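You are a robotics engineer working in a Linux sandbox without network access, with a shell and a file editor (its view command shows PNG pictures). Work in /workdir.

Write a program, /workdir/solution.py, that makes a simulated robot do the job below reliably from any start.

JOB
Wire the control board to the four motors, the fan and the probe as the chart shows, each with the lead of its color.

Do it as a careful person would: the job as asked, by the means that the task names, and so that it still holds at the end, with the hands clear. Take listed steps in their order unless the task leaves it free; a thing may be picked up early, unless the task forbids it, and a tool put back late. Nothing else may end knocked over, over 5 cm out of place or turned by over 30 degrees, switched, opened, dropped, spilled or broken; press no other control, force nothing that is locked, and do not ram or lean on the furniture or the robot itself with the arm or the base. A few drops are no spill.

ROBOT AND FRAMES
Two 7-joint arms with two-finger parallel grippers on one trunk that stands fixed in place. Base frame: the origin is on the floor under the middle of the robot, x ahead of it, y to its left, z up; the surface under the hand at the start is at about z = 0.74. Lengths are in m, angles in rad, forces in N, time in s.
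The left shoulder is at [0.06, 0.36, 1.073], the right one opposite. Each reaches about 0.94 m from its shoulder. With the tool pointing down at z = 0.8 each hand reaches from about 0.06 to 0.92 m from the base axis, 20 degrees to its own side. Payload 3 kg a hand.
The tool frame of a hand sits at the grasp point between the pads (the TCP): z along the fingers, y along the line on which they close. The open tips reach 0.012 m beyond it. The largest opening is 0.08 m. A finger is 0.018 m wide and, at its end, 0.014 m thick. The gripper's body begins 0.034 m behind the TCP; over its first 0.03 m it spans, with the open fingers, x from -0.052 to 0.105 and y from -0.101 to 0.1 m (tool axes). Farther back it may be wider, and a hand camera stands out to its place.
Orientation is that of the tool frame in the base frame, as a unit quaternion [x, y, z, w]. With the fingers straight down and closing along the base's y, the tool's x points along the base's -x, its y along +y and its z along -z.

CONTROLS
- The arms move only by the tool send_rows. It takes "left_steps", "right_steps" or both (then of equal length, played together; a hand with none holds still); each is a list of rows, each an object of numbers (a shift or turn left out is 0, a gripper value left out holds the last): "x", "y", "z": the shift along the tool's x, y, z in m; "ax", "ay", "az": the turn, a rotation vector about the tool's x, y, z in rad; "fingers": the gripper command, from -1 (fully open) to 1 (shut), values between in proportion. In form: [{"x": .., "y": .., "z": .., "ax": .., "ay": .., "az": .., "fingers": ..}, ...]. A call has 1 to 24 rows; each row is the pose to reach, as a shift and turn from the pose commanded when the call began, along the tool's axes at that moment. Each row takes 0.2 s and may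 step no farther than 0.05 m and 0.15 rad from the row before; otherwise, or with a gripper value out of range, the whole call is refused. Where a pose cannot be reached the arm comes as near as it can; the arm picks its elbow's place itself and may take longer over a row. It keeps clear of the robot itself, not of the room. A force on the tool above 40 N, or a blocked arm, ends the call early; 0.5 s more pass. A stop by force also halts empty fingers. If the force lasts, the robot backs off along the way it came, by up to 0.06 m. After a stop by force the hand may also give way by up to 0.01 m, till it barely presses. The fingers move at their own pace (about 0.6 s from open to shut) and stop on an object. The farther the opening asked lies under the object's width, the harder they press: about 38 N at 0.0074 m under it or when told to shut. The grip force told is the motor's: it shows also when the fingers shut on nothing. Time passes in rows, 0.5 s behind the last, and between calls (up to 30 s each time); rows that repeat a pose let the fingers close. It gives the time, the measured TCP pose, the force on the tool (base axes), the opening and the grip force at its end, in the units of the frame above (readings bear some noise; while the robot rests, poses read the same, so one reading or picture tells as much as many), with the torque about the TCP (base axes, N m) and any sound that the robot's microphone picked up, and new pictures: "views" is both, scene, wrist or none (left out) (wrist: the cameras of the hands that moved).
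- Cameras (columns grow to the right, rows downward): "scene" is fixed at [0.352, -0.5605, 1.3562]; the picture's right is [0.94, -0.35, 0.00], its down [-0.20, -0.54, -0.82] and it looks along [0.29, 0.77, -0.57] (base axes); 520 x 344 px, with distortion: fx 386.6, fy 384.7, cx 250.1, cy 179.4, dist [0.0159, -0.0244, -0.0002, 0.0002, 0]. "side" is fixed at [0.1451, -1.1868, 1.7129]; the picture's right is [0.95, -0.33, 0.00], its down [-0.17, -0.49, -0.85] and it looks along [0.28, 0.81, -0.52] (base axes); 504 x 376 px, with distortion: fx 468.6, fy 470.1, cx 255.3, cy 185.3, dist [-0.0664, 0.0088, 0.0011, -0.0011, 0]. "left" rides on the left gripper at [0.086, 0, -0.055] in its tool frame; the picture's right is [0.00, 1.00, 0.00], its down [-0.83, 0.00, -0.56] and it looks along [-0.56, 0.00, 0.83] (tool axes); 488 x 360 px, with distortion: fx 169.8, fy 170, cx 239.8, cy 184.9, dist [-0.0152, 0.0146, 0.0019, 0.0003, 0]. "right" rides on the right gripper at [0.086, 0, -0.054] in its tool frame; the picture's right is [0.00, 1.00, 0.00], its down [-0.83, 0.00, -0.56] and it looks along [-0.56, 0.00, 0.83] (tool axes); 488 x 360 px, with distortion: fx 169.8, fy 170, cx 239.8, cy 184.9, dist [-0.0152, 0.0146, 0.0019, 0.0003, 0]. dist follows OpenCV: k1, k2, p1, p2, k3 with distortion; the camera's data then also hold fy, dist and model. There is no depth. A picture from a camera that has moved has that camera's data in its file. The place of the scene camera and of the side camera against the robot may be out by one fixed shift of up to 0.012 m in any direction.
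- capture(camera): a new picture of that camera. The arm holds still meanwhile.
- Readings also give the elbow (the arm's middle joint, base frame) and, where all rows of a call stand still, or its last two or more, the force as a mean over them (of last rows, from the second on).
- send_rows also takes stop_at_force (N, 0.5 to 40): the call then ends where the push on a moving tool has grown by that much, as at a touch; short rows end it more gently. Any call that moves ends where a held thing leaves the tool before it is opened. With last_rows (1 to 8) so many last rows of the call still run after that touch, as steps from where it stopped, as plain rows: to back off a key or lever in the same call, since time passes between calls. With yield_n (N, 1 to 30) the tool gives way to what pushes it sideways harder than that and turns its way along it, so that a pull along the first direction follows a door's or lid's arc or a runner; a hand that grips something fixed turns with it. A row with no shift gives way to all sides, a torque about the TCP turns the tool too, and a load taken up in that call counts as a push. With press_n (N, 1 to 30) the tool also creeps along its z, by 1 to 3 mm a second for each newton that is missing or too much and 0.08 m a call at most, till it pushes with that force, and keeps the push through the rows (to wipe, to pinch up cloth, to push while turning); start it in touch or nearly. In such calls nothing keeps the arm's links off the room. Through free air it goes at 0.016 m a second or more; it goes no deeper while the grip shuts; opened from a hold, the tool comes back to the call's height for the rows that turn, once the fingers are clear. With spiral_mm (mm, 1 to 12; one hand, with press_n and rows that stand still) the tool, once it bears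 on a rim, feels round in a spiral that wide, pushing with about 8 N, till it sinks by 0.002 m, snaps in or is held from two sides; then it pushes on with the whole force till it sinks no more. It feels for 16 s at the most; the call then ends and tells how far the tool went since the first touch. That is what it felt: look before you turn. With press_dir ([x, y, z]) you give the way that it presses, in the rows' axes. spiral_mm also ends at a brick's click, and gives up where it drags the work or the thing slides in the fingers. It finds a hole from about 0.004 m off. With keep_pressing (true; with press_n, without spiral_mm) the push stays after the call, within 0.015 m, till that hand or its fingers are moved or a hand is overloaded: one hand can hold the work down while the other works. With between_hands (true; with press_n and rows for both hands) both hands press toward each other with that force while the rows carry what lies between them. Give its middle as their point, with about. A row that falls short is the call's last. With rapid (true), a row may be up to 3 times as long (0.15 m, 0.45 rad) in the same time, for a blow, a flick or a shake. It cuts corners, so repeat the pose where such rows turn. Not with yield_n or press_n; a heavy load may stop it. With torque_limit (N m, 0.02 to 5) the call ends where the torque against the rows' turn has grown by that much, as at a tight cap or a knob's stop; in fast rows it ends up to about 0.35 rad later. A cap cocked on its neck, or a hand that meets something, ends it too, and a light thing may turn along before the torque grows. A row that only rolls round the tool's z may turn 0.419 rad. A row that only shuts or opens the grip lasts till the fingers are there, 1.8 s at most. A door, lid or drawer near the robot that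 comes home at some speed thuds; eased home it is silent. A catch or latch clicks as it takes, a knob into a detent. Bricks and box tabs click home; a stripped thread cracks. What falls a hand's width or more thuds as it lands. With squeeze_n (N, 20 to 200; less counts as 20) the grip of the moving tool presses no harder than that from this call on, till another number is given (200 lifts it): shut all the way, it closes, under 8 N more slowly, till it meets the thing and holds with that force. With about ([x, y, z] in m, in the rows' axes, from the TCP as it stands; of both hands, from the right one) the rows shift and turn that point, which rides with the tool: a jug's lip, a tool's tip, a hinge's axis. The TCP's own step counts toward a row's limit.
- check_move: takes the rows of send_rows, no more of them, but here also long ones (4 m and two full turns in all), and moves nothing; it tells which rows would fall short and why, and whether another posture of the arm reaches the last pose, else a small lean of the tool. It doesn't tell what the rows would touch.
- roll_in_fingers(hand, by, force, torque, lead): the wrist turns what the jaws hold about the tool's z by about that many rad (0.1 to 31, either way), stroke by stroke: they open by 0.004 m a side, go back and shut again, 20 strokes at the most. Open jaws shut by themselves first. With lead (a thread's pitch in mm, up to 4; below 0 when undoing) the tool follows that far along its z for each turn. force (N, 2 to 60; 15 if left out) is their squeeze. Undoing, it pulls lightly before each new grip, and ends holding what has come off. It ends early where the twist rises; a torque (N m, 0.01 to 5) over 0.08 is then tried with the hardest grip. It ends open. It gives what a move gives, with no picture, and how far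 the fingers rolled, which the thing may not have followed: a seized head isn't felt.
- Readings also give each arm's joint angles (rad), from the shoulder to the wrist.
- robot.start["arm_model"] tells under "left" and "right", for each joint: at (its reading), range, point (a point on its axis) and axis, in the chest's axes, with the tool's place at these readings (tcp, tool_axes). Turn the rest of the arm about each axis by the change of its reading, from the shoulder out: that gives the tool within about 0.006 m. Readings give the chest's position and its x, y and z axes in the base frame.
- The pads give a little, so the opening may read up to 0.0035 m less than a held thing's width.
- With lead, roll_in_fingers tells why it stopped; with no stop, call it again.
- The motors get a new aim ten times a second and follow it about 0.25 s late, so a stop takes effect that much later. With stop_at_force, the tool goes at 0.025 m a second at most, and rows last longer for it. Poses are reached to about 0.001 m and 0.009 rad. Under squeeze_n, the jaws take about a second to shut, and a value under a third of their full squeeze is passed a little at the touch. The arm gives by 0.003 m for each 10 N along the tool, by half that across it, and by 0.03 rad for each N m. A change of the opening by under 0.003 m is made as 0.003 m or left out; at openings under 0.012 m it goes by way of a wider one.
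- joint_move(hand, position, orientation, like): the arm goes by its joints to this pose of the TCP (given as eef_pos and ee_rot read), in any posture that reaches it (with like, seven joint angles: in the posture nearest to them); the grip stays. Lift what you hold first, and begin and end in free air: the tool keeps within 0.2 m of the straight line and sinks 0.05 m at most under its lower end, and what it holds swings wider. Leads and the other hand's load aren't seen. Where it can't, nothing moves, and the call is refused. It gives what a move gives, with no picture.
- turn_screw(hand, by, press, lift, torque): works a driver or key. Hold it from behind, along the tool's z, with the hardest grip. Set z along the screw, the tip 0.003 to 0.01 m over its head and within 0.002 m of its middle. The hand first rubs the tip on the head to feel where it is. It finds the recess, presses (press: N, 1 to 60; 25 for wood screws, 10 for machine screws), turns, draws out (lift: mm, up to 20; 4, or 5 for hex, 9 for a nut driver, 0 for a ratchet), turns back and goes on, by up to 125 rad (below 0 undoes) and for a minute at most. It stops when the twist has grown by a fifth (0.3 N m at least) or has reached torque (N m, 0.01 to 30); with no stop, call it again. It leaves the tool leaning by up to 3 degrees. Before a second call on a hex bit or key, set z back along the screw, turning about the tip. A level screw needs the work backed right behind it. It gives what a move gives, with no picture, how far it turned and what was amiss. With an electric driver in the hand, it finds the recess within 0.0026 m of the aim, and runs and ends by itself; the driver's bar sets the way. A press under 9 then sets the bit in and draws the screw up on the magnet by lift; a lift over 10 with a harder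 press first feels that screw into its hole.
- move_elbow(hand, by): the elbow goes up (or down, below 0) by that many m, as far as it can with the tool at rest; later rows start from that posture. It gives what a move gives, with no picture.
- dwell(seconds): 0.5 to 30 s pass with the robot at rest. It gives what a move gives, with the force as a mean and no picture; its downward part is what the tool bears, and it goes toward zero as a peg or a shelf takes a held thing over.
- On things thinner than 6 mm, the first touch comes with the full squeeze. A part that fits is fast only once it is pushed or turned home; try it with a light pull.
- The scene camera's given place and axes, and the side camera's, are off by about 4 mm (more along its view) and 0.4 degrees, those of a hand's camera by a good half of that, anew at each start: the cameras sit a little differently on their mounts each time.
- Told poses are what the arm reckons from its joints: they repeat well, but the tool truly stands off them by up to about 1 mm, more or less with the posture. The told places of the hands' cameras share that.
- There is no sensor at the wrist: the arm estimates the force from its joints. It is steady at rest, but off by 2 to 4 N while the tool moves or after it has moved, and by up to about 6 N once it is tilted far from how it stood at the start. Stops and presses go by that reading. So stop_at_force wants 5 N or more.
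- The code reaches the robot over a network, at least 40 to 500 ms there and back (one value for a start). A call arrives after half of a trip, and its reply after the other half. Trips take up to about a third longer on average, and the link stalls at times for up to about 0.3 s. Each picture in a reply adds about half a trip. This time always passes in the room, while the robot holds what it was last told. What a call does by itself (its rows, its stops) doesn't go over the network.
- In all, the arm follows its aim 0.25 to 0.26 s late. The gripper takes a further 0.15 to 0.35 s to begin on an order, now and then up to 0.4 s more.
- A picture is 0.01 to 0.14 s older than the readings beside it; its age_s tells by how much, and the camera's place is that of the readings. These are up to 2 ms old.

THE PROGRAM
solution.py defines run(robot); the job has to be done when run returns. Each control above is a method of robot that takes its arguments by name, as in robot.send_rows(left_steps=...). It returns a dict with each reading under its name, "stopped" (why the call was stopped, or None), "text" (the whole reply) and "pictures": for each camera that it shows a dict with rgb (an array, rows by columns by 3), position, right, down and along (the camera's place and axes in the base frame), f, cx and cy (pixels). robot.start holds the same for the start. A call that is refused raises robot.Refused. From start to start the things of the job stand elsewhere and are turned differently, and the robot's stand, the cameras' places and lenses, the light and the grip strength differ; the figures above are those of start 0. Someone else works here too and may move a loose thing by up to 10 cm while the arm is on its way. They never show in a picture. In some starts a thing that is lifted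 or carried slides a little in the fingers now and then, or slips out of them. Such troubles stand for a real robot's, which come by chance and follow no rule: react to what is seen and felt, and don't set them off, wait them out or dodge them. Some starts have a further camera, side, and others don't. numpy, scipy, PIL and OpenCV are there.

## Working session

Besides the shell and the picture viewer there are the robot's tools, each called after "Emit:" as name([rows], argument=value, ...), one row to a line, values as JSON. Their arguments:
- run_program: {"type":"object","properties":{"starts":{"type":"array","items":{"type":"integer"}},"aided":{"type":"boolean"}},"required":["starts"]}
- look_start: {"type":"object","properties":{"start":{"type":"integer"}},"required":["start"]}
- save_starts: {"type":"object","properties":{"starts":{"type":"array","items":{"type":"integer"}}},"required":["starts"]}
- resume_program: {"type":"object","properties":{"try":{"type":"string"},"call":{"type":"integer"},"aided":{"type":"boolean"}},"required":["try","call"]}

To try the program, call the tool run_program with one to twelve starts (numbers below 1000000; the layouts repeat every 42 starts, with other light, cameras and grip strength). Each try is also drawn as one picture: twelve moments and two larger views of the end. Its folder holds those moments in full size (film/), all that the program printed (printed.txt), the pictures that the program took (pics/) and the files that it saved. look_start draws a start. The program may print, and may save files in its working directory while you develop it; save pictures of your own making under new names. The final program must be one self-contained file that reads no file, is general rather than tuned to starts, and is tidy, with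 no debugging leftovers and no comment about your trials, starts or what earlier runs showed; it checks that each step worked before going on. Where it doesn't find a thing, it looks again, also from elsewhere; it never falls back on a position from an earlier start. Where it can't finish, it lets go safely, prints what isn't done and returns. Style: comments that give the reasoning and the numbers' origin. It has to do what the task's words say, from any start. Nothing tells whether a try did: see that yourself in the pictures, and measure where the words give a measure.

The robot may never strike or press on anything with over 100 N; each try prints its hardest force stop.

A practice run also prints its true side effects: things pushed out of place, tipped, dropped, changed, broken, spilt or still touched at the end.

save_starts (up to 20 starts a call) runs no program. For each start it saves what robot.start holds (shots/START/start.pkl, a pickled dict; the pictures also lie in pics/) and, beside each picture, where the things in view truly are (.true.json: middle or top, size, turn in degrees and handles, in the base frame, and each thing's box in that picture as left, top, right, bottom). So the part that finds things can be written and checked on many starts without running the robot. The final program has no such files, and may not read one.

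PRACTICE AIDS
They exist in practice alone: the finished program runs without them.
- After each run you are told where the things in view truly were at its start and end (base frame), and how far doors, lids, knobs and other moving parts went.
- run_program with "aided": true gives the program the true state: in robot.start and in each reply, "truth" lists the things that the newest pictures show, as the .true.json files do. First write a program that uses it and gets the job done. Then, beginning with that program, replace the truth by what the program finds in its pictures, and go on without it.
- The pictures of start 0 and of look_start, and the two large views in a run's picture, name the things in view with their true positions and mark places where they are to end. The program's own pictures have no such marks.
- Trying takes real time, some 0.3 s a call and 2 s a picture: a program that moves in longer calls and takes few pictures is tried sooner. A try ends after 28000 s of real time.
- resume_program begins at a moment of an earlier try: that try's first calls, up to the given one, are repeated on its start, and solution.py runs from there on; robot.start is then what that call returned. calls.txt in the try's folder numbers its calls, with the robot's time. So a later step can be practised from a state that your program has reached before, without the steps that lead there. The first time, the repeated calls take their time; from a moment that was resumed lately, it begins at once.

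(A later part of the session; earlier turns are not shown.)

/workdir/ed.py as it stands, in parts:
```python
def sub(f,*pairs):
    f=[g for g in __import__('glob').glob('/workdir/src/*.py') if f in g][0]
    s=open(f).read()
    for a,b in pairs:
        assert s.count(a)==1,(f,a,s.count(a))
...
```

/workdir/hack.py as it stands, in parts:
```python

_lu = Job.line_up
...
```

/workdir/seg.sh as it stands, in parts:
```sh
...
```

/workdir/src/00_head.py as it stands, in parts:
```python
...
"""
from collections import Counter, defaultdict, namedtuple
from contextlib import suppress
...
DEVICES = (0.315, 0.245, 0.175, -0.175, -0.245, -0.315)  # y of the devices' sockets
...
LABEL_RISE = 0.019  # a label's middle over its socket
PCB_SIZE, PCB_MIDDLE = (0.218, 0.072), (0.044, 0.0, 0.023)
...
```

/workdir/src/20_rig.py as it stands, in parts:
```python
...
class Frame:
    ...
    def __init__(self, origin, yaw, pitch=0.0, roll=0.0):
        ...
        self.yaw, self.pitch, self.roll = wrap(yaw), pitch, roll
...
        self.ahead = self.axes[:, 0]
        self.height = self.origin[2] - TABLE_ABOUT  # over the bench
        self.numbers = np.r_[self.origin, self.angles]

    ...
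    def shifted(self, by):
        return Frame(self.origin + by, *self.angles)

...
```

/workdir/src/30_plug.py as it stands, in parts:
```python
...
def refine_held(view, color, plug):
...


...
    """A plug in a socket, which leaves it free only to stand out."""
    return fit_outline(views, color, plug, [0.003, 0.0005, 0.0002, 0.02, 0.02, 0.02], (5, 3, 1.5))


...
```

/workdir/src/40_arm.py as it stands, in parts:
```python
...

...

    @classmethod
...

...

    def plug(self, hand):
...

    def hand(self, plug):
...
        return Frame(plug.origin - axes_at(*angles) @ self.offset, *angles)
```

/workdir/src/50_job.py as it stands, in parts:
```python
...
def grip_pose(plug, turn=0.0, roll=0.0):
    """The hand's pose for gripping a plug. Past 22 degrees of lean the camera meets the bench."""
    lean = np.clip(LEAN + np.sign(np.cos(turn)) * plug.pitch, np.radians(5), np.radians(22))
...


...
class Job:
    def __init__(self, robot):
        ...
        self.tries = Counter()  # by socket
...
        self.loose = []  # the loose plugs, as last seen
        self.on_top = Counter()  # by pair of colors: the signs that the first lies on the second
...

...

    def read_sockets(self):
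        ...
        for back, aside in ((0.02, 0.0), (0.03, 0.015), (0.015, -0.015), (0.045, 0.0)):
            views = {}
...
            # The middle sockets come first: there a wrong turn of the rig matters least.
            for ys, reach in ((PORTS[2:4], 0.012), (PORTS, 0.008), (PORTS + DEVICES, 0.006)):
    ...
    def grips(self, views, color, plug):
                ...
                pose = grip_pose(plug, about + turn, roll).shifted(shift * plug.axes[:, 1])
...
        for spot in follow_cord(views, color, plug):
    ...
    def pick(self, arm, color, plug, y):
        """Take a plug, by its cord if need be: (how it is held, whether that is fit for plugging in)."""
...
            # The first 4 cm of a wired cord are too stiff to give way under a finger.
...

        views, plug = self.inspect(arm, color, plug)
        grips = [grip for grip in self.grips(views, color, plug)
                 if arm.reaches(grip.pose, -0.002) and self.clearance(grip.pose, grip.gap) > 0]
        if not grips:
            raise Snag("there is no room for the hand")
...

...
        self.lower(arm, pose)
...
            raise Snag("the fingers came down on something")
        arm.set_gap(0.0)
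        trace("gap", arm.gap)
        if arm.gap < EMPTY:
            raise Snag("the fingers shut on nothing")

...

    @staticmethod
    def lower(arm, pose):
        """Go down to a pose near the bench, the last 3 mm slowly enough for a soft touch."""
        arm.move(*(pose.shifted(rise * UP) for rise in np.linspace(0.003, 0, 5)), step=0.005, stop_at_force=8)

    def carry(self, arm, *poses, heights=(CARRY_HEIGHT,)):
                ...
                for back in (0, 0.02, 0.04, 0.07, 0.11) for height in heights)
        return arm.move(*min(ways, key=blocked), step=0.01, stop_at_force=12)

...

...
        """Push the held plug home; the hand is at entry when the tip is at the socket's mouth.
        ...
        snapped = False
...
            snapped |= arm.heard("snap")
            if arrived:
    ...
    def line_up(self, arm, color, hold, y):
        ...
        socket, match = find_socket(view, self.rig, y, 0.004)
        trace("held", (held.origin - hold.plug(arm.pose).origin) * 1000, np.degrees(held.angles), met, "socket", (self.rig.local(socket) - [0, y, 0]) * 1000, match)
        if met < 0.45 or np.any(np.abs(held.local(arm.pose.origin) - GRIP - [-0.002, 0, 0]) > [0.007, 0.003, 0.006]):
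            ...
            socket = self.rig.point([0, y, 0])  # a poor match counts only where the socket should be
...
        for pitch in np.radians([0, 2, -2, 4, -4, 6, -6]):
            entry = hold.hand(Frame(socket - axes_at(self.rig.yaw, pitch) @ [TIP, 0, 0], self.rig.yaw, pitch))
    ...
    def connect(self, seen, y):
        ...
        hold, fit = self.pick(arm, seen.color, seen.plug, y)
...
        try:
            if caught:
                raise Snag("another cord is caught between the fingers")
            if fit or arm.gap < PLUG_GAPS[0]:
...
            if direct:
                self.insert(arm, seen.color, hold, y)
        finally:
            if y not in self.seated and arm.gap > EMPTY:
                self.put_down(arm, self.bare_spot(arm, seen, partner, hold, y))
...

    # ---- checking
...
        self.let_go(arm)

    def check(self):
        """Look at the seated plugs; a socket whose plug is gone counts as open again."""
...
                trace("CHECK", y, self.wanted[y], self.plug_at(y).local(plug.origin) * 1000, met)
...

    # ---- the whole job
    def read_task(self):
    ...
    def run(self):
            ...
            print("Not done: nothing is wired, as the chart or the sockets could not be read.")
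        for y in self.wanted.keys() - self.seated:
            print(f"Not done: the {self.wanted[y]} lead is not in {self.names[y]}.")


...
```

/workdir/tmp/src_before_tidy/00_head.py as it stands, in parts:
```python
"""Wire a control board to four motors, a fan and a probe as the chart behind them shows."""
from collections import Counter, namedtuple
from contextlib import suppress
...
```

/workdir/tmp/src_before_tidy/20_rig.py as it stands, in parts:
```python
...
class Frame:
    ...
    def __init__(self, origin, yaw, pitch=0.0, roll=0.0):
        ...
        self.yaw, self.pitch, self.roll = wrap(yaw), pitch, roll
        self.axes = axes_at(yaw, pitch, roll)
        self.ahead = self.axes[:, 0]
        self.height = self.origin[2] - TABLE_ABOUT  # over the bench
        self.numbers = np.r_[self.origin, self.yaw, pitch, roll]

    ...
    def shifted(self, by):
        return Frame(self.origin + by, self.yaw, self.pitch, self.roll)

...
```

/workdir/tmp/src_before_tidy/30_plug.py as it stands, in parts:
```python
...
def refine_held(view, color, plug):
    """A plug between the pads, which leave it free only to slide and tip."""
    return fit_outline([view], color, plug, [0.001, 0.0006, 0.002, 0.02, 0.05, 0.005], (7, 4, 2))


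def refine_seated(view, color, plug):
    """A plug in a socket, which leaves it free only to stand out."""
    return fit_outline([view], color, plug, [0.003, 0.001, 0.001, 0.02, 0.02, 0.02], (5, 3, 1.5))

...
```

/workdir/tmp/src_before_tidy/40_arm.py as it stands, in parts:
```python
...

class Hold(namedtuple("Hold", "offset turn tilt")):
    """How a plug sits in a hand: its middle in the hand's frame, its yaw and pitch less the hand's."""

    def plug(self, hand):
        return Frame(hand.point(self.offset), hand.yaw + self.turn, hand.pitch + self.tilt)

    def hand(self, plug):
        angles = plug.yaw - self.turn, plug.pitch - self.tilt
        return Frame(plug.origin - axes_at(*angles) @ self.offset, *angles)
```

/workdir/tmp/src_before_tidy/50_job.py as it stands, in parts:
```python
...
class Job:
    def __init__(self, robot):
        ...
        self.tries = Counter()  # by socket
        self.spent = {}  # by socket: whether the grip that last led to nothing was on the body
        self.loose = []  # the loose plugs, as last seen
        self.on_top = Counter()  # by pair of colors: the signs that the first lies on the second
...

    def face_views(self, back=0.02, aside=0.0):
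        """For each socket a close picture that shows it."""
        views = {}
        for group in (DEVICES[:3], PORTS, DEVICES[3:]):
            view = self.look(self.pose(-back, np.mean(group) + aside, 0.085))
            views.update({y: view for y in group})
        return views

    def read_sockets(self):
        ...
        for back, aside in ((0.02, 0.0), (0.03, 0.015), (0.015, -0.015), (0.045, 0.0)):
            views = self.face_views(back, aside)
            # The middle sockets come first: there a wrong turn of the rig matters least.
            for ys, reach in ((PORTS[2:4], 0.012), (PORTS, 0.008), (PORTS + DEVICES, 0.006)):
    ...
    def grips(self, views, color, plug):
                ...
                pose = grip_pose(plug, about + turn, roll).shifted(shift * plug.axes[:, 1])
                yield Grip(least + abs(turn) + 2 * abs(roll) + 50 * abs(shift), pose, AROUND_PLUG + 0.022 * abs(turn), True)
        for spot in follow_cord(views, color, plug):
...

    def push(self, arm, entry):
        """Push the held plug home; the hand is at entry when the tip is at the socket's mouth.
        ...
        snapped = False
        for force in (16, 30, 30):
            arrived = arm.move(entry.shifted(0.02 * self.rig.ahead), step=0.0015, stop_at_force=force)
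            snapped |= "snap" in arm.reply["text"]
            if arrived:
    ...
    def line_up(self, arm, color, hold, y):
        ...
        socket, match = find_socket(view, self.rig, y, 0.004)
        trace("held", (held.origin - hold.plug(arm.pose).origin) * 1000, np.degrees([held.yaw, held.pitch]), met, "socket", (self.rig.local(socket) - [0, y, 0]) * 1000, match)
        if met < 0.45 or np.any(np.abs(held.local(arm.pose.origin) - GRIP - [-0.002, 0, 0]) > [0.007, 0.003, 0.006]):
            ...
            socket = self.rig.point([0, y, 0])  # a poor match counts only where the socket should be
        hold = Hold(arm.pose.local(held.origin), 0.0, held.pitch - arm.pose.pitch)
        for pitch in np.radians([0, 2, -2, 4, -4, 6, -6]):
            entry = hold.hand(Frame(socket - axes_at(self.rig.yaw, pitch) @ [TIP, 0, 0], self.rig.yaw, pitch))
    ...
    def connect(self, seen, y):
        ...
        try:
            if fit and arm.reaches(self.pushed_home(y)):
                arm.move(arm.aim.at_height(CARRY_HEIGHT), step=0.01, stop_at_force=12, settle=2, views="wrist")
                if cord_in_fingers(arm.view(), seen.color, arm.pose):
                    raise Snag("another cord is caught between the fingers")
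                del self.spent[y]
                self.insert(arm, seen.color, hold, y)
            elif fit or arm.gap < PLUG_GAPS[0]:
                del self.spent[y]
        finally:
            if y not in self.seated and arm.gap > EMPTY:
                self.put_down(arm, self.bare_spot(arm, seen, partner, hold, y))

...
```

```bash
cd /workdir && python - <<'EOF'
from ed import sub
sub('plug',
 ('''    """A plug between the pads, which leave it free only to slide and tip."""
    return fit_outline([view], color, plug, [0.001, 0.0006, 0.002, 0.02, 0.05, 0.005], (7, 4, 2))
''','''    """A plug between the pads, which let it slide, tip and, being soft, roll a little."""
    return fit_outline([view], color, plug, [0.001, 0.0006, 0.002, 0.02, 0.05, 0.04], (7, 4, 2))
'''),
 ('''def refine_seated(view, color, plug):''','''def refine_seated(views, color, plug):'''),
 ('''fit_outline([view], color, plug, [0.003, 0.001, 0.001, 0.02, 0.02, 0.02], (5, 3, 1.5))''',
  '''fit_outline(views, color, plug, [0.003, 0.0005, 0.0002, 0.02, 0.02, 0.02], (5, 3, 1.5))'''))
sub('arm',
 ('''class Hold(namedtuple("Hold", "offset turn tilt")):
    """How a plug sits in a hand: its middle in the hand's frame, its yaw and pitch less the hand's."""

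    def plug(self, hand):
        return Frame(hand.point(self.offset), hand.yaw + self.turn, hand.pitch + self.tilt)

    def hand(self, plug):
        angles = plug.yaw - self.turn, plug.pitch - self.tilt
''','''class Hold(namedtuple("Hold", "offset turns")):
    """How a plug sits in a hand: its middle in the hand's frame, and its angles less the hand's."""

    @classmethod
    def of(cls, plug, hand):
        return cls(hand.local(plug.origin), plug.angles - hand.angles)

    def squared(self):
        """The same once the pads have brought the plug to their middle and in line with them."""
        return Hold(self.offset * [1, 0, 1], self.turns * [0, 1, 0])

    def plug(self, hand):
        return Frame(hand.point(self.offset), *(hand.angles + self.turns))

    def hand(self, plug):
        angles = plug.angles - self.turns
'''))
sub('rig',
 ('''        self.axes = axes_at(yaw, pitch, roll)
''','''        self.angles = np.array([self.yaw, pitch, roll])
        self.axes = axes_at(*self.angles)
'''),
 ('np.r_[self.origin, self.yaw, pitch, roll]','np.r_[self.origin, self.angles]'),
 ('Frame(self.origin + by, self.yaw, self.pitch, self.roll)','Frame(self.origin + by, *self.angles)'))
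sub('head',
 ('''LABEL_RISE =''','''GROUPS = (DEVICES[:3], PORTS, DEVICES[3:])  # sockets that fit into one close picture
LABEL_RISE ='''),
 ('Counter, namedtuple','Counter, defaultdict, namedtuple'))
s=open('src/50_job.py').read()
a=s.index('    # ---- checking'); b=s.index('    # ---- the whole job')
s=s[:a]+'''    # ---- checking
    def press_home(self, y, depth):
        """Push again on a plug whose tip is only that deep in its socket."""
        pose = grip_pose(self.plug_at(y, depth))
        arm = self.take(self.arm_for(self.pushed_home(y)) or self.nearest_arm(pose))
        trace("PRESS", y, depth)
        self.grasp(arm, pose, AROUND_PLUG)
        self.push(arm, grip_pose(self.plug_at(y, 0.0)), (30,))
        self.let_go(arm)

    def check(self):
        """Look at the seated plugs; a socket whose plug is gone counts as open again."""
        for group in filter(self.seated.intersection, GROUPS):
            views = [self.face_view(group, aside=aside) for aside in (0.03, 0.0, -0.03)]
            for y in sorted(self.seated.intersection(group)):
                plug, met = max((refine_seated(views, self.wanted[y], self.plug_at(y, NOSE_LENGTH - out))
                                 for out in (0.0, 0.005)), key=lambda fit: fit[1])
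                depth = self.rig.local(plug.origin)[0] + TIP
                trace("CHECK", y, self.wanted[y], self.plug_at(y).local(plug.origin) * 1000, met)
                if met < 0.25 or depth < 0:
                    self.seated.remove(y)
                elif depth < NOSE_LENGTH - 0.001 and self.presses[y] < 2:  # read to about 0.6 mm
                    self.presses[y] += 1
                    self.press_home(y, depth)

'''+s[b:]
open('src/50_job.py','w').write(s)
sub('job',
 ('''    """The hand's pose for gripping a plug. Past 22 degrees of lean the camera meets the bench."""
    lean = np.clip(LEAN + np.sign(np.cos(turn)) * plug.pitch, np.radians(5), np.radians(22))
    return Frame(plug.origin + GRIP[0] * plug.ahead + (GRIP[2] + 0.008 * abs(roll)) * UP,
                 plug.yaw + turn, lean, roll)
''','''    """The hand's pose for gripping a plug. Past 22 degrees of lean the camera meets the bench."""
    lean = np.clip(LEAN + np.sign(np.cos(turn)) * plug.pitch, np.radians(5), np.radians(22))
    # The hand rolls about the plug, and rises so that its lower finger stays off the bench.
    rise = (GRIP[2] + 0.008 * abs(roll)) * axes_at(plug.yaw + turn, 0.0, roll)[:, 2]
    return Frame(plug.origin + GRIP[0] * plug.ahead + rise, plug.yaw + turn, lean, roll)
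'''),
 ('''        self.spent = {}  # by socket: whether the grip that last led to nothing was on the body
''','''        self.presses = Counter()  # by socket
        self.failed = defaultdict(list)  # by socket: the grips since the last one that was clean
'''),
 ('''    def face_views(self, back=0.02, aside=0.0):
        """For each socket a close picture that shows it."""
        views = {}
        for group in (DEVICES[:3], PORTS, DEVICES[3:]):
            view = self.look(self.pose(-back, np.mean(group) + aside, 0.085))
            views.update({y: view for y in group})
        return views
''','''    def face_view(self, group, back=0.02, aside=0.0):
        """A close picture of a group of sockets."""
        return self.look(self.pose(-back, np.mean(group) + aside, 0.085))
'''),
 ('''            views = self.face_views(back, aside)
''','''            views = {}
            for group in GROUPS:
                views.update(dict.fromkeys(group, self.face_view(group, back, aside)))
'''),
 ('''yield Grip(least + abs(turn) + 2 * abs(roll) + 50 * abs(shift), pose, AROUND_PLUG + 0.022 * abs(turn), True)''',
  '''cost = least + abs(turn) + 12 * roll ** 2 + 50 * abs(shift)
                yield Grip(cost, pose, AROUND_PLUG + 0.022 * abs(turn), True)'''),
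 ('''        views, plug = self.inspect(arm, color, plug)
        grips = [''','''        def cost(grip):
            # The first 4 cm of a wired cord are too stiff to give way under a finger.
            total = grip.cost + 1.5 * (self.clearance(grip.pose, grip.gap, 0.04) < 0)
            for old in self.failed[y]:
                alike = distance(old.pose, grip.pose) + 0.08 * np.abs(old.pose.angles - grip.pose.angles).max() < 0.015
                total += 2 * (old.on_body == grip.on_body) + 2 * alike
            return total

        views, plug = self.inspect(arm, color, plug)
        grips = ['''),
 ('''        # The first 4 cm of a wired cord are too stiff to give way under a finger.
        grip = min(grips, key=lambda grip: grip.cost + 3 * (grip.on_body == self.spent.get(y))
                   + 1.5 * (self.clearance(grip.pose, grip.gap, 0.04) < 0))
        trace("grip", grip.on_body, grip.cost)
        self.spent[y] = grip.on_body
        arm.travel(grip.pose.at_height(HOVER), gap=grip.gap)
        self.lower(arm, grip.pose)
        if arm.pose.origin[2] > grip.pose.origin[2] + 0.006:
            raise Snag("the fingers came down on something")
        arm.set_gap(0.0)
        trace("gap", arm.gap)
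        if arm.gap < EMPTY:
            raise Snag("the fingers shut on nothing")
        square = grip.on_body and PLUG_GAPS[0] < arm.gap < PLUG_GAPS[1]
        offset, turn = arm.aim.local(plug.origin), plug.yaw - grip.pose.yaw
        if square and abs(turn) < np.pi / 2:
            return Hold(offset * [1, 0, 1], 0.0, plug.pitch - grip.pose.pitch), True
        return Hold(offset, turn, -grip.pose.pitch), False
''','''        grip = min(grips, key=cost)
        trace("grip", grip.on_body, grip.cost, np.degrees(grip.pose.angles - [plug.yaw, 0, 0]))
        self.failed[y].append(grip)
        self.grasp(arm, grip.pose, grip.gap)
        hold = Hold.of(plug, arm.aim)
        if grip.on_body and PLUG_GAPS[0] < arm.gap < PLUG_GAPS[1] and abs(hold.turns[0]) < np.pi / 2:
            return hold.squared(), True
        return Hold.of(Frame(plug.origin, plug.yaw, 0.0, arm.aim.roll), arm.aim), False

    def grasp(self, arm, pose, gap):
        """Come down to a pose with the fingers that far apart, and shut them."""
        arm.travel(pose.at_height(HOVER), gap=gap)
        self.lower(arm, pose)
        if arm.pose.height > pose.height + 0.006:
            raise Snag("the fingers came down on something")
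        arm.set_gap(0.0)
        trace("gap", arm.gap)
        if arm.gap < EMPTY:
            raise Snag("the fingers shut on nothing")

    def lift(self, arm):
        """Lift the plug in the fingers and take its picture; if it is held down, set it back."""
        low = arm.aim
        if not arm.move(low.at_height(CARRY_HEIGHT), step=0.01, stop_at_force=8, settle=2, views="wrist"):
            self.lower(arm, low)
            raise Snag("the plug did not come up")
        return arm.view()
'''),
 ('''    def push(self, arm, entry):''','''    def push(self, arm, entry, forces=(16, 30, 30)):'''),
 ('''        for force in (16, 30, 30):
            arrived = arm.move(entry.shifted(0.02 * self.rig.ahead), step=0.0015, stop_at_force=force)
''','''        for force in forces:
            more = force - float(np.clip(-arm.force @ self.rig.ahead - 3, 0, 8))  # some push stays after a stop
            arrived = arm.move(entry.shifted(0.02 * self.rig.ahead), step=0.0015, stop_at_force=more)
'''),
 ('np.degrees([held.yaw, held.pitch]), met','np.degrees(held.angles), met'),
 ('''        hold = Hold(arm.pose.local(held.origin), 0.0, held.pitch - arm.pose.pitch)
''','''        # The pads keep the plug's yaw better than a picture tells it.
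        hold = Hold.of(Frame(held.origin, arm.pose.yaw, held.pitch, np.clip(held.roll, -0.14, 0.14)), arm.pose)
'''),
 ('''        try:
            if fit and arm.reaches(self.pushed_home(y)):
                arm.move(arm.aim.at_height(CARRY_HEIGHT), step=0.01, stop_at_force=12, settle=2, views="wrist")
                if cord_in_fingers(arm.view(), seen.color, arm.pose):
                    raise Snag("another cord is caught between the fingers")
                del self.spent[y]
                self.insert(arm, seen.color, hold, y)
            elif fit or arm.gap < PLUG_GAPS[0]:
                del self.spent[y]
        finally:
''','''        direct = fit and arm.reaches(self.pushed_home(y))
        caught = direct and cord_in_fingers(self.lift(arm), seen.color, arm.pose)
        try:
            if caught:
                raise Snag("another cord is caught between the fingers")
            if fit or arm.gap < PLUG_GAPS[0]:
                del self.failed[y]
            if direct:
                self.insert(arm, seen.color, hold, y)
        finally:
'''))
EOF
python build.py; sed -n 219,224p runs/018_start3047/calls.txt | cut -c1-150;  bash seg.sh 18_73 262 272 | grep -v STOP; python tr.py 18_38 | cut -c1-220
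```

```text
1397 lines
219 541.8 s send_rows
220 543.3 s send_rows
221 546.3 s send_rows
222 547.5 s joint_move
223 550.0 s send_rows
224 552.0 s send_rows
== 18_73
[262] gap 0.0151
[265] held [-0.3  0.2  1.6] [-0.4  1.8] 1.0 socket [-0.  -0.4 -0.2] 0.88
[267] push 16 False [ 5.9 -0.1 -0.2]
[268] push 30 True [ 9.8 -0.  -0. ]
== runs/018_start38
orange -0.24 right | 271:lying orange [-45 -349 -22] [-47 -2 -0] 0.86 0.89 | grip T 0.95 | 277:held [0.3 -0.1 1.5] [0.4 2.] 0.81 socket [-0. -0.4 0.4] 0.96 | push 16 F [0.9 0.3 -0.] | 281:held [0.5 -0.6 1.2] [0.4 2.3] 0.
orange -0.24 right | 352:lying orange [-71 -356 -22] [-46 -3 -0] 0.91 0.95 | grip T 0.6 | 354:SNAG x the fingers came down on something.
RESULT 12 23 990.6
```

```bash
cd /workdir && W=150 bash seg.sh 18_38 0 400 | grep -E "CONNECT|lying|grip|gap|put|Trying" | sed 's/^\[[0-9]*\] \(grip\|gap\|put\|CONNECT\)/\1/' | tr '\n' ' ' | sed 's/CONNECT/\n/g' | sed 's/  */ /g' | cut -c1-200; python build.py resume 18_3047 220
```

```text
 red 0.32 left [16] lying red [-53.4 238.8 -23. ] [-4.5 -1.8 0.6] 0.96 0.99 grip True 0.0 gap 0.0152 
 red 0.09 left [31] lying red [-57.3 179. -23.1] [-8. -2.3 1. ] 0.95 0.99 grip True 0.0 gap 0.0152 
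 blue -0.018 left [46] lying blue [-59.2 6.3 -23.1] [-2.3 -1.3 -0.1] 0.92 0.93 grip True 0.0 gap 0.0152 
 blue -0.17 left [60] lying blue [-60.7 -53.8 -23.1] [-1. -2.6 0.1] 0.93 0.96 grip False 1.44 gap 0.0019 put [-149.9 -120. -12. ] 1.43 0.49 
 blue -0.17 left [75] lying blue [-103.9 -128.2 -23. ] [-19.1 -2. 1.3] 0.91 0.95 grip True 0.0 gap 0.0152 
 green 0.17 left [89] lying green [-123.5 -10.7 -22.8] [13.6 -1.7 0.6] 0.91 0.81 grip False 1.44 gap 0.0019 put [-148.6 41.2 -12. ] 17.19 0.25 
 green 0.17 left [105] lying green [-120.1 47. -23.8] [14.5 -0.4 2.3] 0.99 0.89 grip True 0.0 gap 0.0152 
 green 0.018 left [120] lying green [-121.3 -80.2 -23.2] [-58.3 -2.5 -1.2] 0.95 0.88 grip True 0.0 gap 0.0152 
 white -0.09 left [134] lying white [ -77.7 -153.6 -22.5] [18.9 -0.3 -0.3] 0.81 0.84 grip False 1.56 gap 0.0026 put [-122.7 -123.4 -12. ] 13.75 0.15 
 white -0.09 left [151] lying white [ -79. -115.4 -22.5] [18. -0.6 -0.7] 0.98 0.97 grip True 0.0 gap 0.0148 
 white -0.32 right [168] lying white [ -58.1 -210.1 -21.7] [ 2.6 -0.6 -1.3] 0.91 0.96 grip False 1.44 gap 0.0022 put [-109.8 -219.8 -12. ] 0.29 0.23 
 white -0.32 right [182] lying white [ -74.2 -220.7 -22.1] [-7.6 -0.6 -0.9] 0.97 0.95 grip True 0.0 gap 0.0148 
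 orange -0.054 left [199] lying orange [ -85.4 -291. -22.4] [33.8 -1.3 1.9] 0.83 0.83 grip False 1.52 gap 0.0022 put [-133.3 -262.1 -12. ] 30.08 0.3 
 orange -0.054 left [217] lying orange [ -98.7 -241.9 -22.7] [37.3 -1.6 -0.2] 0.94 0.99 grip True 0.0 gap 0.0152 
 orange -0.24 right [233] lying orange [ -41.8 -335.8 -22.5] [-40.1 -2.7 1.9] 0.85 0.9 grip False 4.18 gap 0.003 put [-130.9 -348.5 -12. ] -26.36 0.27 
 orange -0.24 right [252] lying orange [ -46. -345.2 -22.3] [-46. -3. -1.2] 0.86 0.89 grip False 4.22 gap 0.003 put [-135. -345.8 -12. ] -21.77 0.27 
 orange -0.24 right [271] lying orange [ -45.4 -349.4 -22.7] [-47.6 -2.8 -0.4] 0.86 0.89 grip True 0.95 gap 0.0152 put [ -83.1 -247.9 -12. ] -34.38 0.3 [290] Trying again: the plug does not go in. 
 orange -0.24 right [301] lying orange [ -21.5 -275.6 -22.3] [-18.4 -1.9 1.1] 0.9 0.98 grip False 1.52 gap 0.0026 put [-118.2 -338.5 -12. ] -14.04 0.41 
 yellow 0.054 left [320] lying yellow [-99.8 377. -22.5] [-39.3 -2.2 -0.3] 0.91 0.96 grip True 0.0 gap 0.0148 
 yellow 0.24 left [336] lying yellow [-77.7 368.4 -22.5] [59.2 -1.3 -0.4] 0.92 0.98 grip True 0.34 gap 0.0152 
 orange -0.24 right [352] lying orange [ -71.9 -356.3 -22.5] [-46.6 -3.1 -0.4] 0.91 0.95 grip True 0.6 [354] Trying again: the fingers came down on something. 
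 orange -0.24 right [360] lying orange [ -72.6 -359.8 -22.6] [-49.9 -2.5 -0.3] 0.9 0.94 grip False 1.6 gap 0.0022 put [-142.2 -373.4 -12. ] -27.22 0.28 
 orange -0.24 right [375] lying orange [-107. -400.6 -22.5] [-66. -2.2 0.3] 0.92 0.99 grip True 0.0 gap 0.0152 
1407 lines
```

Emit:
resume_program(try="018_start3047", call=220)

```text
start 3047: the program ran to its end; ended at 618 s after 35 calls; force stops 0; side effects: none; picture: runs/019_start3047/film.png
truly, at the start (base frame, m): red lead middle [0.528, 0.329, 0.743]; red plug middle [0.656, 0.305, 0.747], turned -87.0 degrees; red plug middle [0.653, 0.365, 0.747], turned -87.0 degrees; yellow lead middle [0.632, 0.546, 0.743]; yellow plug middle [0.759, 0.516, 0.747], turned -90.0 degrees; yellow plug middle [0.759, 0.576, 0.747], turned -90.0 degrees; green lead middle [0.579, 0.127, 0.743]; green plug middle [0.712, 0.133, 0.747], turned -65.0 degrees; green plug middle [0.687, 0.187, 0.747], turned -65.0 degrees; blue lead middle [0.596, 0.02, 0.744]; blue plug middle [0.723, 0.052, 0.747], turned -93.0 degrees; blue plug middle [0.72, -0.008, 0.747], turned -93.0 degrees; orange lead middle [0.505, -0.099, 0.743]; orange plug middle [0.635, -0.092, 0.747], turned -100.0 degrees; orange plug middle [0.624, -0.151, 0.747], turned -100.0 degrees; white lead middle [0.488, 0.032, 0.743]
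truly, at the end (base frame, m): red lead middle [0.631, 0.331, 0.752]; red plug middle [0.749, 0.22, 0.77], turned -90.0 degrees; red plug middle [0.749, 0.445, 0.77], turned -90.0 degrees; yellow lead middle [0.627, 0.277, 0.754]; yellow plug middle [0.749, 0.184, 0.77], turned -90.0 degrees; yellow plug middle [0.749, 0.375, 0.77], turned -90.0 degrees; green lead middle [0.626, 0.236, 0.753]; green plug middle [0.749, 0.148, 0.77], turned -90.0 degrees; green plug middle [0.749, 0.305, 0.77], turned -90.0 degrees; blue lead middle [0.626, 0.022, 0.752]; blue plug middle [0.749, 0.112, 0.77], turned -89.0 degrees; blue plug middle [0.749, -0.045, 0.77], turned -90.0 degrees; orange lead middle [0.627, -0.027, 0.754]; orange plug middle [0.749, 0.076, 0.77], turned -90.0 degrees; orange plug middle [0.749, -0.115, 0.77], turned -90.0 degrees; white lead middle [0.636, -0.05, 0.754]
```

```bash
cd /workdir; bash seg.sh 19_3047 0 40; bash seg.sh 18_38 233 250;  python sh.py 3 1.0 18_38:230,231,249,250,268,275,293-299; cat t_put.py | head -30
```

```text
== 19_3047
[7] tuck left -0.4 [ 15.7   9.8 -27.8 245.4  16.6  33.5 -26.9] [-0.3  0.2  0.  -0.7  2.1  3.1]
[7] scan [('yellow', -47, 361, 52, 72)] {}
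[7] CONNECT yellow 0.24 left
[10] lying yellow [-45.7 360.4 -22.8] [52.6 -1.5 -1. ] 0.92 0.96
[10] grip True 0.85 [-28.6  13.5  -9.7]
[13] gap 0.0152
[16] held [2.5 0.  0. ] [-0.5  1.1  1.6] 1.0 socket [-0.   0.  -0.2] 0.85
[18]      left [-15.9   0.3  -0.2] [0.7, -0.2, 0.0] 0.0152 ["STOP
[18] push 16 False [ 4.1  0.2 -0.2]
[19]      left [-11.3  -0.2  -0.1] [-3.1, -1.9, 1.8] 0.0152 ['heard: snap', "STOP
[19] push 30 True [ 8.7 -0.3 -0.1]
[20]      left [-8.8 -0.  -0.6] [-30.6, -2.3, 8.7] 0.0152 []
[21] push 30 True [11.1 -0.1 -0.8]
[26] CHECK 0.17 green [ 0.3 -0.2 -0.1] 0.87
[26] CHECK 0.24 yellow [ 0.4 -0.1 -0.2] 0.98
[26] CHECK 0.32 red [ 0.2  0.  -0.1] 0.98
[29] CHECK -0.09 white [ 0.1 -0.1  0. ] 0.75
[29] CHECK -0.054 orange [ 0.6 -0.4  0. ] 0.95
[29] CHECK -0.018 blue [ 0.3 -0.5 -0.1] 0.94
[29] CHECK 0.018 green [ 0.3 -0.2 -0. ] 0.93
[29] CHECK 0.054 yellow [ 0.2 -0.1  0. ] 1.0
[29] CHECK 0.09 red [ 0.4 -0.  -0.1] 0.99
[33] CHECK -0.32 white [0.2 0.1 0.1] 0.8
[33] CHECK -0.24 orange [0.1 0.1 0. ] 0.92
[33] CHECK -0.17 blue [ 0.7  0.1 -0.4] 0.91
[35] RESULT 12 1 618.0
== 18_38
[233] lying orange [ -41.8 -335.8  -22.5] [-40.1  -2.7   1.9] 0.85 0.9
[233] grip False 4.18
[236] gap 0.003
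[236] put [-130.9 -348.5  -12. ] -26.36 0.27
[237]      right [37.7 39.5 -1.3] [8.0, 0.0, -2.3] 0.003 ["STOP
[240]      right [-3.5  0.5 -0.4] [0.7, -0.6, -0.4] 0.0229 []
[245] scan [('yellow', -99, 377, -41, 87), ('yellow', -62, 423, -38, 84)] {('white', 'orange'): 1}
[246] scan [('yellow', -99, 377, -41, 85), ('yellow', -62, 423, -37, 79)] {('white', 'orange'): 1}
[247] scan [('yellow', -99, 377, -41, 85), ('yellow', -62, 423, -37, 79)] {('white', 'orange'): 1}
[248] scan [('orange', -45, -346, -48, 71), ('yellow', -99, 377, -41, 85), ('yellow', -62, 423, -37, 79)] {('white', 'orange'): 1}
[249] CONNECT orange -0.24 right
8
from lib import *
import sys
ims=[];lab=[]
for r in runs(sys.argv[1]):
    R=Run(r)
    for m in re.finditer(r'\[(\d+)\] put',R.T):
        n=next(k for k in range(int(m.group(1))+1,999) if handpic(R.L[k])); ims.append(handpic(R.L[n])[1]['rgb'][::-1,::-1,::-1].copy()); lab.append(f'{r} {n} {color_at(R,n)}')
mont(ims,'tmp/m.png',6,0.55,labels=lab); print(len(ims))
```

View /workdir/tmp/m.png

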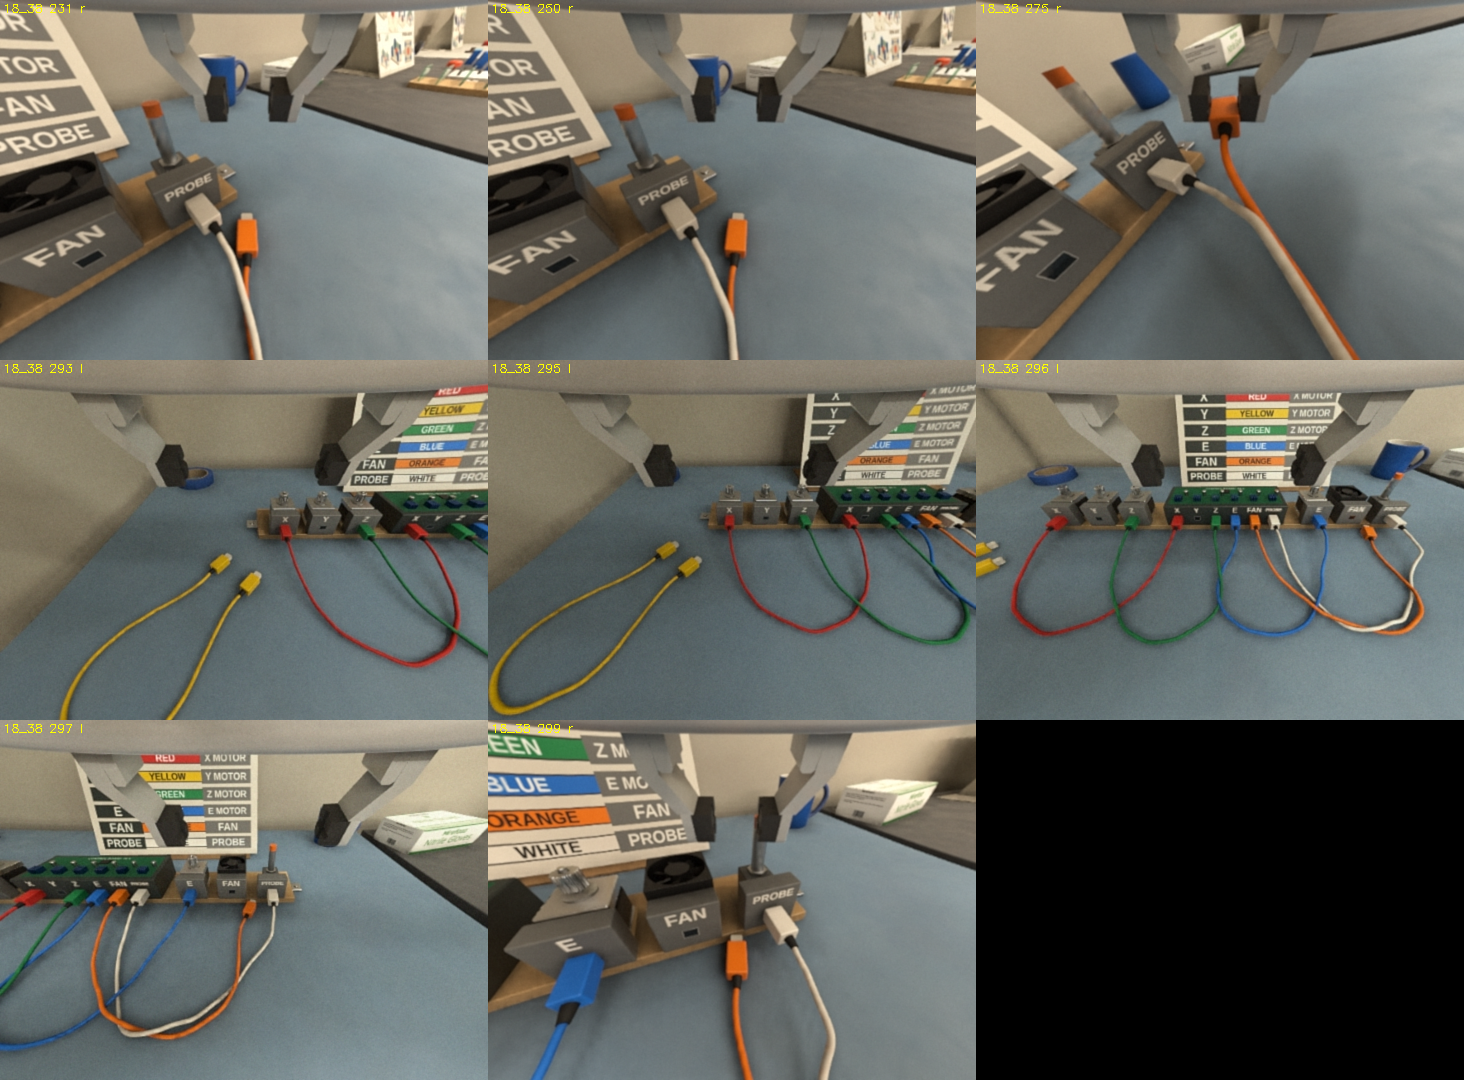

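```bash
cd /workdir && python - <<'EOF'
from ed import sub
sub('job',
 ('''        try:
            if caught:
                raise Snag("another cord is caught between the fingers")
            if fit or arm.gap < PLUG_GAPS[0]:
                del self.failed[y]
            if direct:
                self.insert(arm, seen.color, hold, y)
        finally:
            if y not in self.seated and arm.gap > EMPTY:
                self.put_down(arm, self.bare_spot(arm, seen, partner, hold, y))
''','''        clean = not caught and (fit or arm.gap < PLUG_GAPS[0])
        try:
            if caught:
                raise Snag("another cord is caught between the fingers")
            if direct:
                self.insert(arm, seen.color, hold, y)
        finally:
            if y not in self.seated and arm.gap > EMPTY:
                clean &= self.put_down(arm, self.bare_spot(arm, seen, partner, hold, y))
            if clean:
                del self.failed[y]
'''),
 ('''        """Lay what is held down at a pose of the hand, or as near to it as its cord allows."""''',
  '''        """Lay what is held down at a pose of the hand; False if a cord kept it from getting that far."""'''),
 ('''        arm.set_gap(WIDE_OPEN)
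''','''        arm.set_gap(WIDE_OPEN)
        return arrived
'''))
sub('head',('MOST_TRIES = 7 ','MOST_TRIES = 12 '),('MOST_STEPS = 60  # five for each socket','MOST_STEPS = 72  # six for each socket'))
EOF
cat > t_x.py <<'EOF'
from lib import *
def f(name):
    r,s=name.split('_'); fh=open(f'runs/{int(r):03d}_start{s}/log.pkl','rb'); prev=None; out=[]
    while True:
        try: n,nm,kw,o=pickle.load(fh)
        except EOFError: return out
        if kw.get('stop_at_force')==12 and not o['stopped']:
            c='left' if 'left_steps' in kw else 'right'; out.append((np.linalg.norm(np.subtract(o[c+'_force'],prev[c+'_force'])),name,n))
        prev=o
A=sorted(pmap(f,runs(17,18)))[::-1]; print(len(A),[(round(a[0],1),a[1],a[2]) for a in A[:12]]); print(np.percentile([a[0] for a in A],[50,90,99]))
EOF
python t_x.py | sed 's/np.float64//g'; python build.py resume 18_73 270
```

```text
746 [((8.5), '17_27', 179), ((7.2), '18_38', 138), ((5.9), '17_19', 178), ((5.5), '18_38', 275), ((5.5), '17_22', 129), ((5.4), '17_21', 188), ((5.2), '18_5040', 112), ((5.1), '18_38', 340), ((5.1), '18_1001', 190), ((5.0), '17_29', 159), ((5.0), '17_19', 140), ((5.0), '18_38', 93)]
[1.93 3.21 5.13]
1409 lines
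```

Emit:
resume_program(try="018_start73", call=270)

```text
start 73: the program ran to its end; ended at 707 s after 23 calls; force stops 0; side effects: none; picture: runs/020_start73/film.png
truly, at the start (base frame, m): red lead middle [0.498, 0.356, 0.743]; red plug middle [0.625, 0.333, 0.747], turned -87.0 degrees; red plug middle [0.622, 0.393, 0.747], turned -87.0 degrees; yellow lead middle [0.569, 0.561, 0.743]; yellow plug middle [0.682, 0.497, 0.747], turned -106.0 degrees; yellow plug middle [0.698, 0.555, 0.747], turned -106.0 degrees; green lead middle [0.553, 0.267, 0.743]; green plug middle [0.655, 0.221, 0.747], turned -123.0 degrees; green plug middle [0.688, 0.271, 0.747], turned -123.0 degrees; blue lead middle [0.556, 0.089, 0.743]; blue plug middle [0.661, 0.131, 0.747], turned -60.0 degrees; blue plug middle [0.691, 0.079, 0.747], turned -60.0 degrees; orange lead middle [0.601, -0.294, 0.743]; orange plug middle [0.691, -0.2, 0.747], turned -57.0 degrees; orange plug middle [0.724, -0.25, 0.747], turned -57.0 degrees; white lead middle [0.491, 0.085, 0.743]
truly, at the end (base frame, m): red lead middle [0.636, 0.369, 0.755]; red plug middle [0.749, 0.27, 0.77], turned -90.0 degrees; red plug middle [0.749, 0.495, 0.77], turned -90.0 degrees; yellow lead middle [0.629, 0.346, 0.755]; yellow plug middle [0.749, 0.234, 0.77], turned -90.0 degrees; yellow plug middle [0.749, 0.425, 0.77], turned -90.0 degrees; green lead middle [0.633, 0.246, 0.751]; green plug middle [0.749, 0.198, 0.77], turned -90.0 degrees; green plug middle [0.749, 0.355, 0.77], turned -90.0 degrees; blue lead middle [0.634, 0.115, 0.754]; blue plug middle [0.749, 0.162, 0.77], turned -90.0 degrees; blue plug middle [0.749, 0.005, 0.77], turned -90.0 degrees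; orange lead middle [0.627, 0.033, 0.755]; orange plug middle [0.749, 0.126, 0.77], turned -90.0 degrees; orange plug middle [0.749, -0.065, 0.77], turned -90.0 degrees; white lead middle [0.632, -0.018, 0.752]
```

```bash
cd /workdir; bash seg.sh 20_73 0 40; cat > t_x.py <<'EOF'
from lib import *
TR['on']=0
R0=Run('18_73'); R0.L=readlog('runs/020_start73'); R=R0
ns=[n for n in R.L if n>4 and handpic(R.L[n])]; print(ns)
W=dict(zip(PORTS+DEVICES,['red','yellow','green','blue','orange','white']*2))
for g,k in zip(GROUPS,(0,3,6)):
    views=[R.V(n) for n in ns[k:k+3]]
    for y in g:
        row=[]
        for fake in (0,0.002,0.004,0.006,0.008,0.03):
            rig=R.rig.shifted([fake,0,0])
            p,met=max((refine_seated(views,W[y],Frame(rig.point([-BODY[0]-out,y,0]),rig.yaw)) for out in (0,0.005)),key=lambda f:f[1])
            row+=[(rig.local(p.origin)[0]+BODY[0])*1000,met]
        print(y,W[y],np.array(row))
# empty sockets
R=Run('18_73'); ns=[n for n in range(1,12) if handpic(R.L[n]) and R.hand(n).height<0.1][:3]
print([round(float(max(refine_seated([R.V(n)],W[y],Frame(R.rig.point([-BODY[0]-o,y,0]),0))[1] for o in (0,.005))),2) for g,n in zip(GROUPS,ns) for y in g])
EOF
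python t_x.py
```

```text
== 20_73
[8] CHECK 0.17 green [ 0.3 -0.2 -0.1] 0.82
[8] CHECK 0.24 yellow [ 0.2 -0.2  0. ] 0.98
[8] CHECK 0.32 red [-2.8 -1.3 -0.4] 1.0
[8] PRESS 0.32 0.0062
[11] gap 0.0151
[12]      left [-10.9  -0.1   0.2] [-2.5, -1.1, -1.2] 0.0151 ["STOP
[12] push 30 False [ 9.1 -0.1  0.2]
[17] CHECK -0.09 white [-0.2 -0.6 -0. ] 0.59
[17] CHECK -0.054 orange [ 0.3 -0.5  0.1] 0.91
[17] CHECK -0.018 blue [ 0.1 -0.6  0.1] 0.91
[17] CHECK 0.018 green [ 0.4 -0.3  0.1] 0.98
[17] CHECK 0.054 yellow [ 0.7 -0.3  0.1] 1.0
[17] CHECK 0.09 red [ 0.9 -0.1 -0.1] 0.99
[21] CHECK -0.32 white [-0.1 -0.4  0.1] 0.8
[21] CHECK -0.24 orange [ 0.7 -0.4 -0.1] 0.98
[21] CHECK -0.17 blue [ 0.6 -0.2 -0.2] 0.97
[23] RESULT 12 0 706.8
[6, 7, 8, 15, 16, 17, 18, 19, 21]
0.315 red [ -2.94   1.    -4.96   1.    -6.94   1.    -8.96   1.   -10.93   1.   -14.38   0.19]
0.245 yellow [ -0.02   0.98  -2.01   0.98  -4.03   0.98  -6.01   0.98  -8.02   0.98 -24.12   0.48]
0.175 green [ -0.01   0.82  -2.02   0.8   -3.99   0.82  -5.99   0.8   -7.98   0.82 -15.99   0.21]
0.09 red [  0.69   0.99  -1.27   0.99  -3.27   0.99  -5.27   0.99  -7.27   0.99 -15.43   0.24]
0.054 yellow [  0.44   1.    -1.53   1.    -3.54   1.    -5.53   1.    -7.55   1.   -17.95   0.3 ]
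0.018 green [  0.19   0.98  -1.79   0.98  -3.8    0.98  -5.79   0.98  -7.8    0.98 -19.81   0.41]
-0.018 blue [ -0.11   0.91  -2.09   0.91  -4.1    0.91  -6.06   0.91  -8.07   0.91 -21.7    0.39]
-0.054 orange [  0.04   0.91  -1.93   0.9   -3.91   0.9   -5.89   0.91  -7.92   0.9  -16.67   0.27]
-0.09 white [-0.53  0.6  -2.42  0.58 -4.42  0.58 -6.41  0.59 -8.56  0.59 -4.05  0.23]
-0.175 blue [  0.74   0.98  -1.28   0.98  -3.27   0.98  -5.25   0.98  -7.21   0.98 -16.13   0.24]
-0.245 orange [  0.81   0.98  -1.18   0.98  -3.17   0.98  -5.18   0.98  -7.15   0.98 -23.07   0.52]
-0.315 white [-0.21  0.77 -2.15  0.77 -4.13  0.77 -6.02  0.8  -8.    0.82 -7.37  0.34]
[0.0, 0.0, 0.0, 0.0, 0.0, 0.0, 0.0, 0.0, 0.39, 0.0, 0.0, 0.26]
```

```bash
cd /workdir && python - <<'EOF'
from ed import sub
s=open('src/50_job.py').read()
a=s.index('    # ---- checking'); b=s.index('    # ---- the whole job')
s=s[:a]+'''    # ---- checking
    def depth_seen(self, views, y):
        """How deep the plug's tip is in socket y, to about 0.5 mm; None if it does not show well."""
        fits = (refine_seated(views, self.wanted[y], self.plug_at(y, depth)) for depth in (NOSE_LENGTH, 0.004))
        plug, met = max(fits, key=lambda fit: fit[1])
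        trace("CHECK", y, self.wanted[y], self.plug_at(y).local(plug.origin) * 1000, met)
        # The light rim and label of an empty socket make up to 0.4 of a white plug's outline.
        return self.rig.local(plug.origin)[0] + TIP if met > 0.45 else None

    def press_home(self, y, depth):
        """Take a plug that is about that deep in its socket, if it is there, and push it again."""
        pose = grip_pose(self.plug_at(y, depth))
        arm = self.take(self.arm_for(self.pushed_home(y)) or self.nearest_arm(pose))
        trace("PRESS", y, depth)
        try:
            self.grasp(arm, pose, AROUND_PLUG)
        finally:
            if arm.gap < EMPTY:
                self.seated.remove(y)
        self.push(arm, grip_pose(self.plug_at(y, 0.0)), PUSHES[-1:])
        self.let_go(arm)

    def check(self):
        """Look at the seated plugs from three sides, and feel for any that is in doubt."""
        for group in filter(self.seated.intersection, GROUPS):
            views = [self.face_view(group, aside=aside) for aside in (0.03, 0.0, -0.03)]
            for y in sorted(self.seated.intersection(group)):
                depth = self.depth_seen(views, y) or NOSE_LENGTH / 2
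                if depth < NOSE_LENGTH - 0.001:
                    self.doubts[y] += 1
                    if self.doubts[y] > 3:
                        continue
                    self.press_home(y, max(depth, 0.0))
                del self.doubts[y]

'''+s[b:]
open('src/50_job.py','w').write(s)
sub('job',
 ('self.presses = Counter()  # by socket','self.doubts = Counter()  # by socket: how often in a row its plug could not be made sure of'),
 ('forces=(16, 30, 30)','forces=PUSHES'),
 ('step=0.01, stop_at_force=8, settle=2','step=0.01, stop_at_force=TOUCH, settle=2'),
 ('step=0.005, stop_at_force=8)','step=0.005, stop_at_force=TOUCH)'),
 ('step=0.01, stop_at_force=12)','step=0.01, stop_at_force=TOUCH)'),
 ('''        for y in self.wanted.keys() - self.seated:
            print(f"Not done: the {self.wanted[y]} lead is not in {self.names[y]}.")
''','''        for y, color in self.wanted.items():
            if y not in self.seated or y in self.doubts:
                print(f"Not done: the {color} lead is not home in {self.names[y]}.")
'''))
sub('arm',('stop_at_force=12','stop_at_force=TOUCH'))
sub('head',('''SURE = ''','''# Forces. The arm's estimate is off by up to 4 N, and plugs take 5 to 25 N to go in or come out.
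TOUCH = 8
PUSHES = (16, 30, 30)

SURE = '''))
EOF
python build.py; python -c "
s=[44,89,134,178,222,265,309,353,397,442,486,905]
print([x%42 for x in s])"
```

```text
1414 lines
[2, 5, 8, 10, 12, 13, 15, 17, 19, 22, 24, 23]
```

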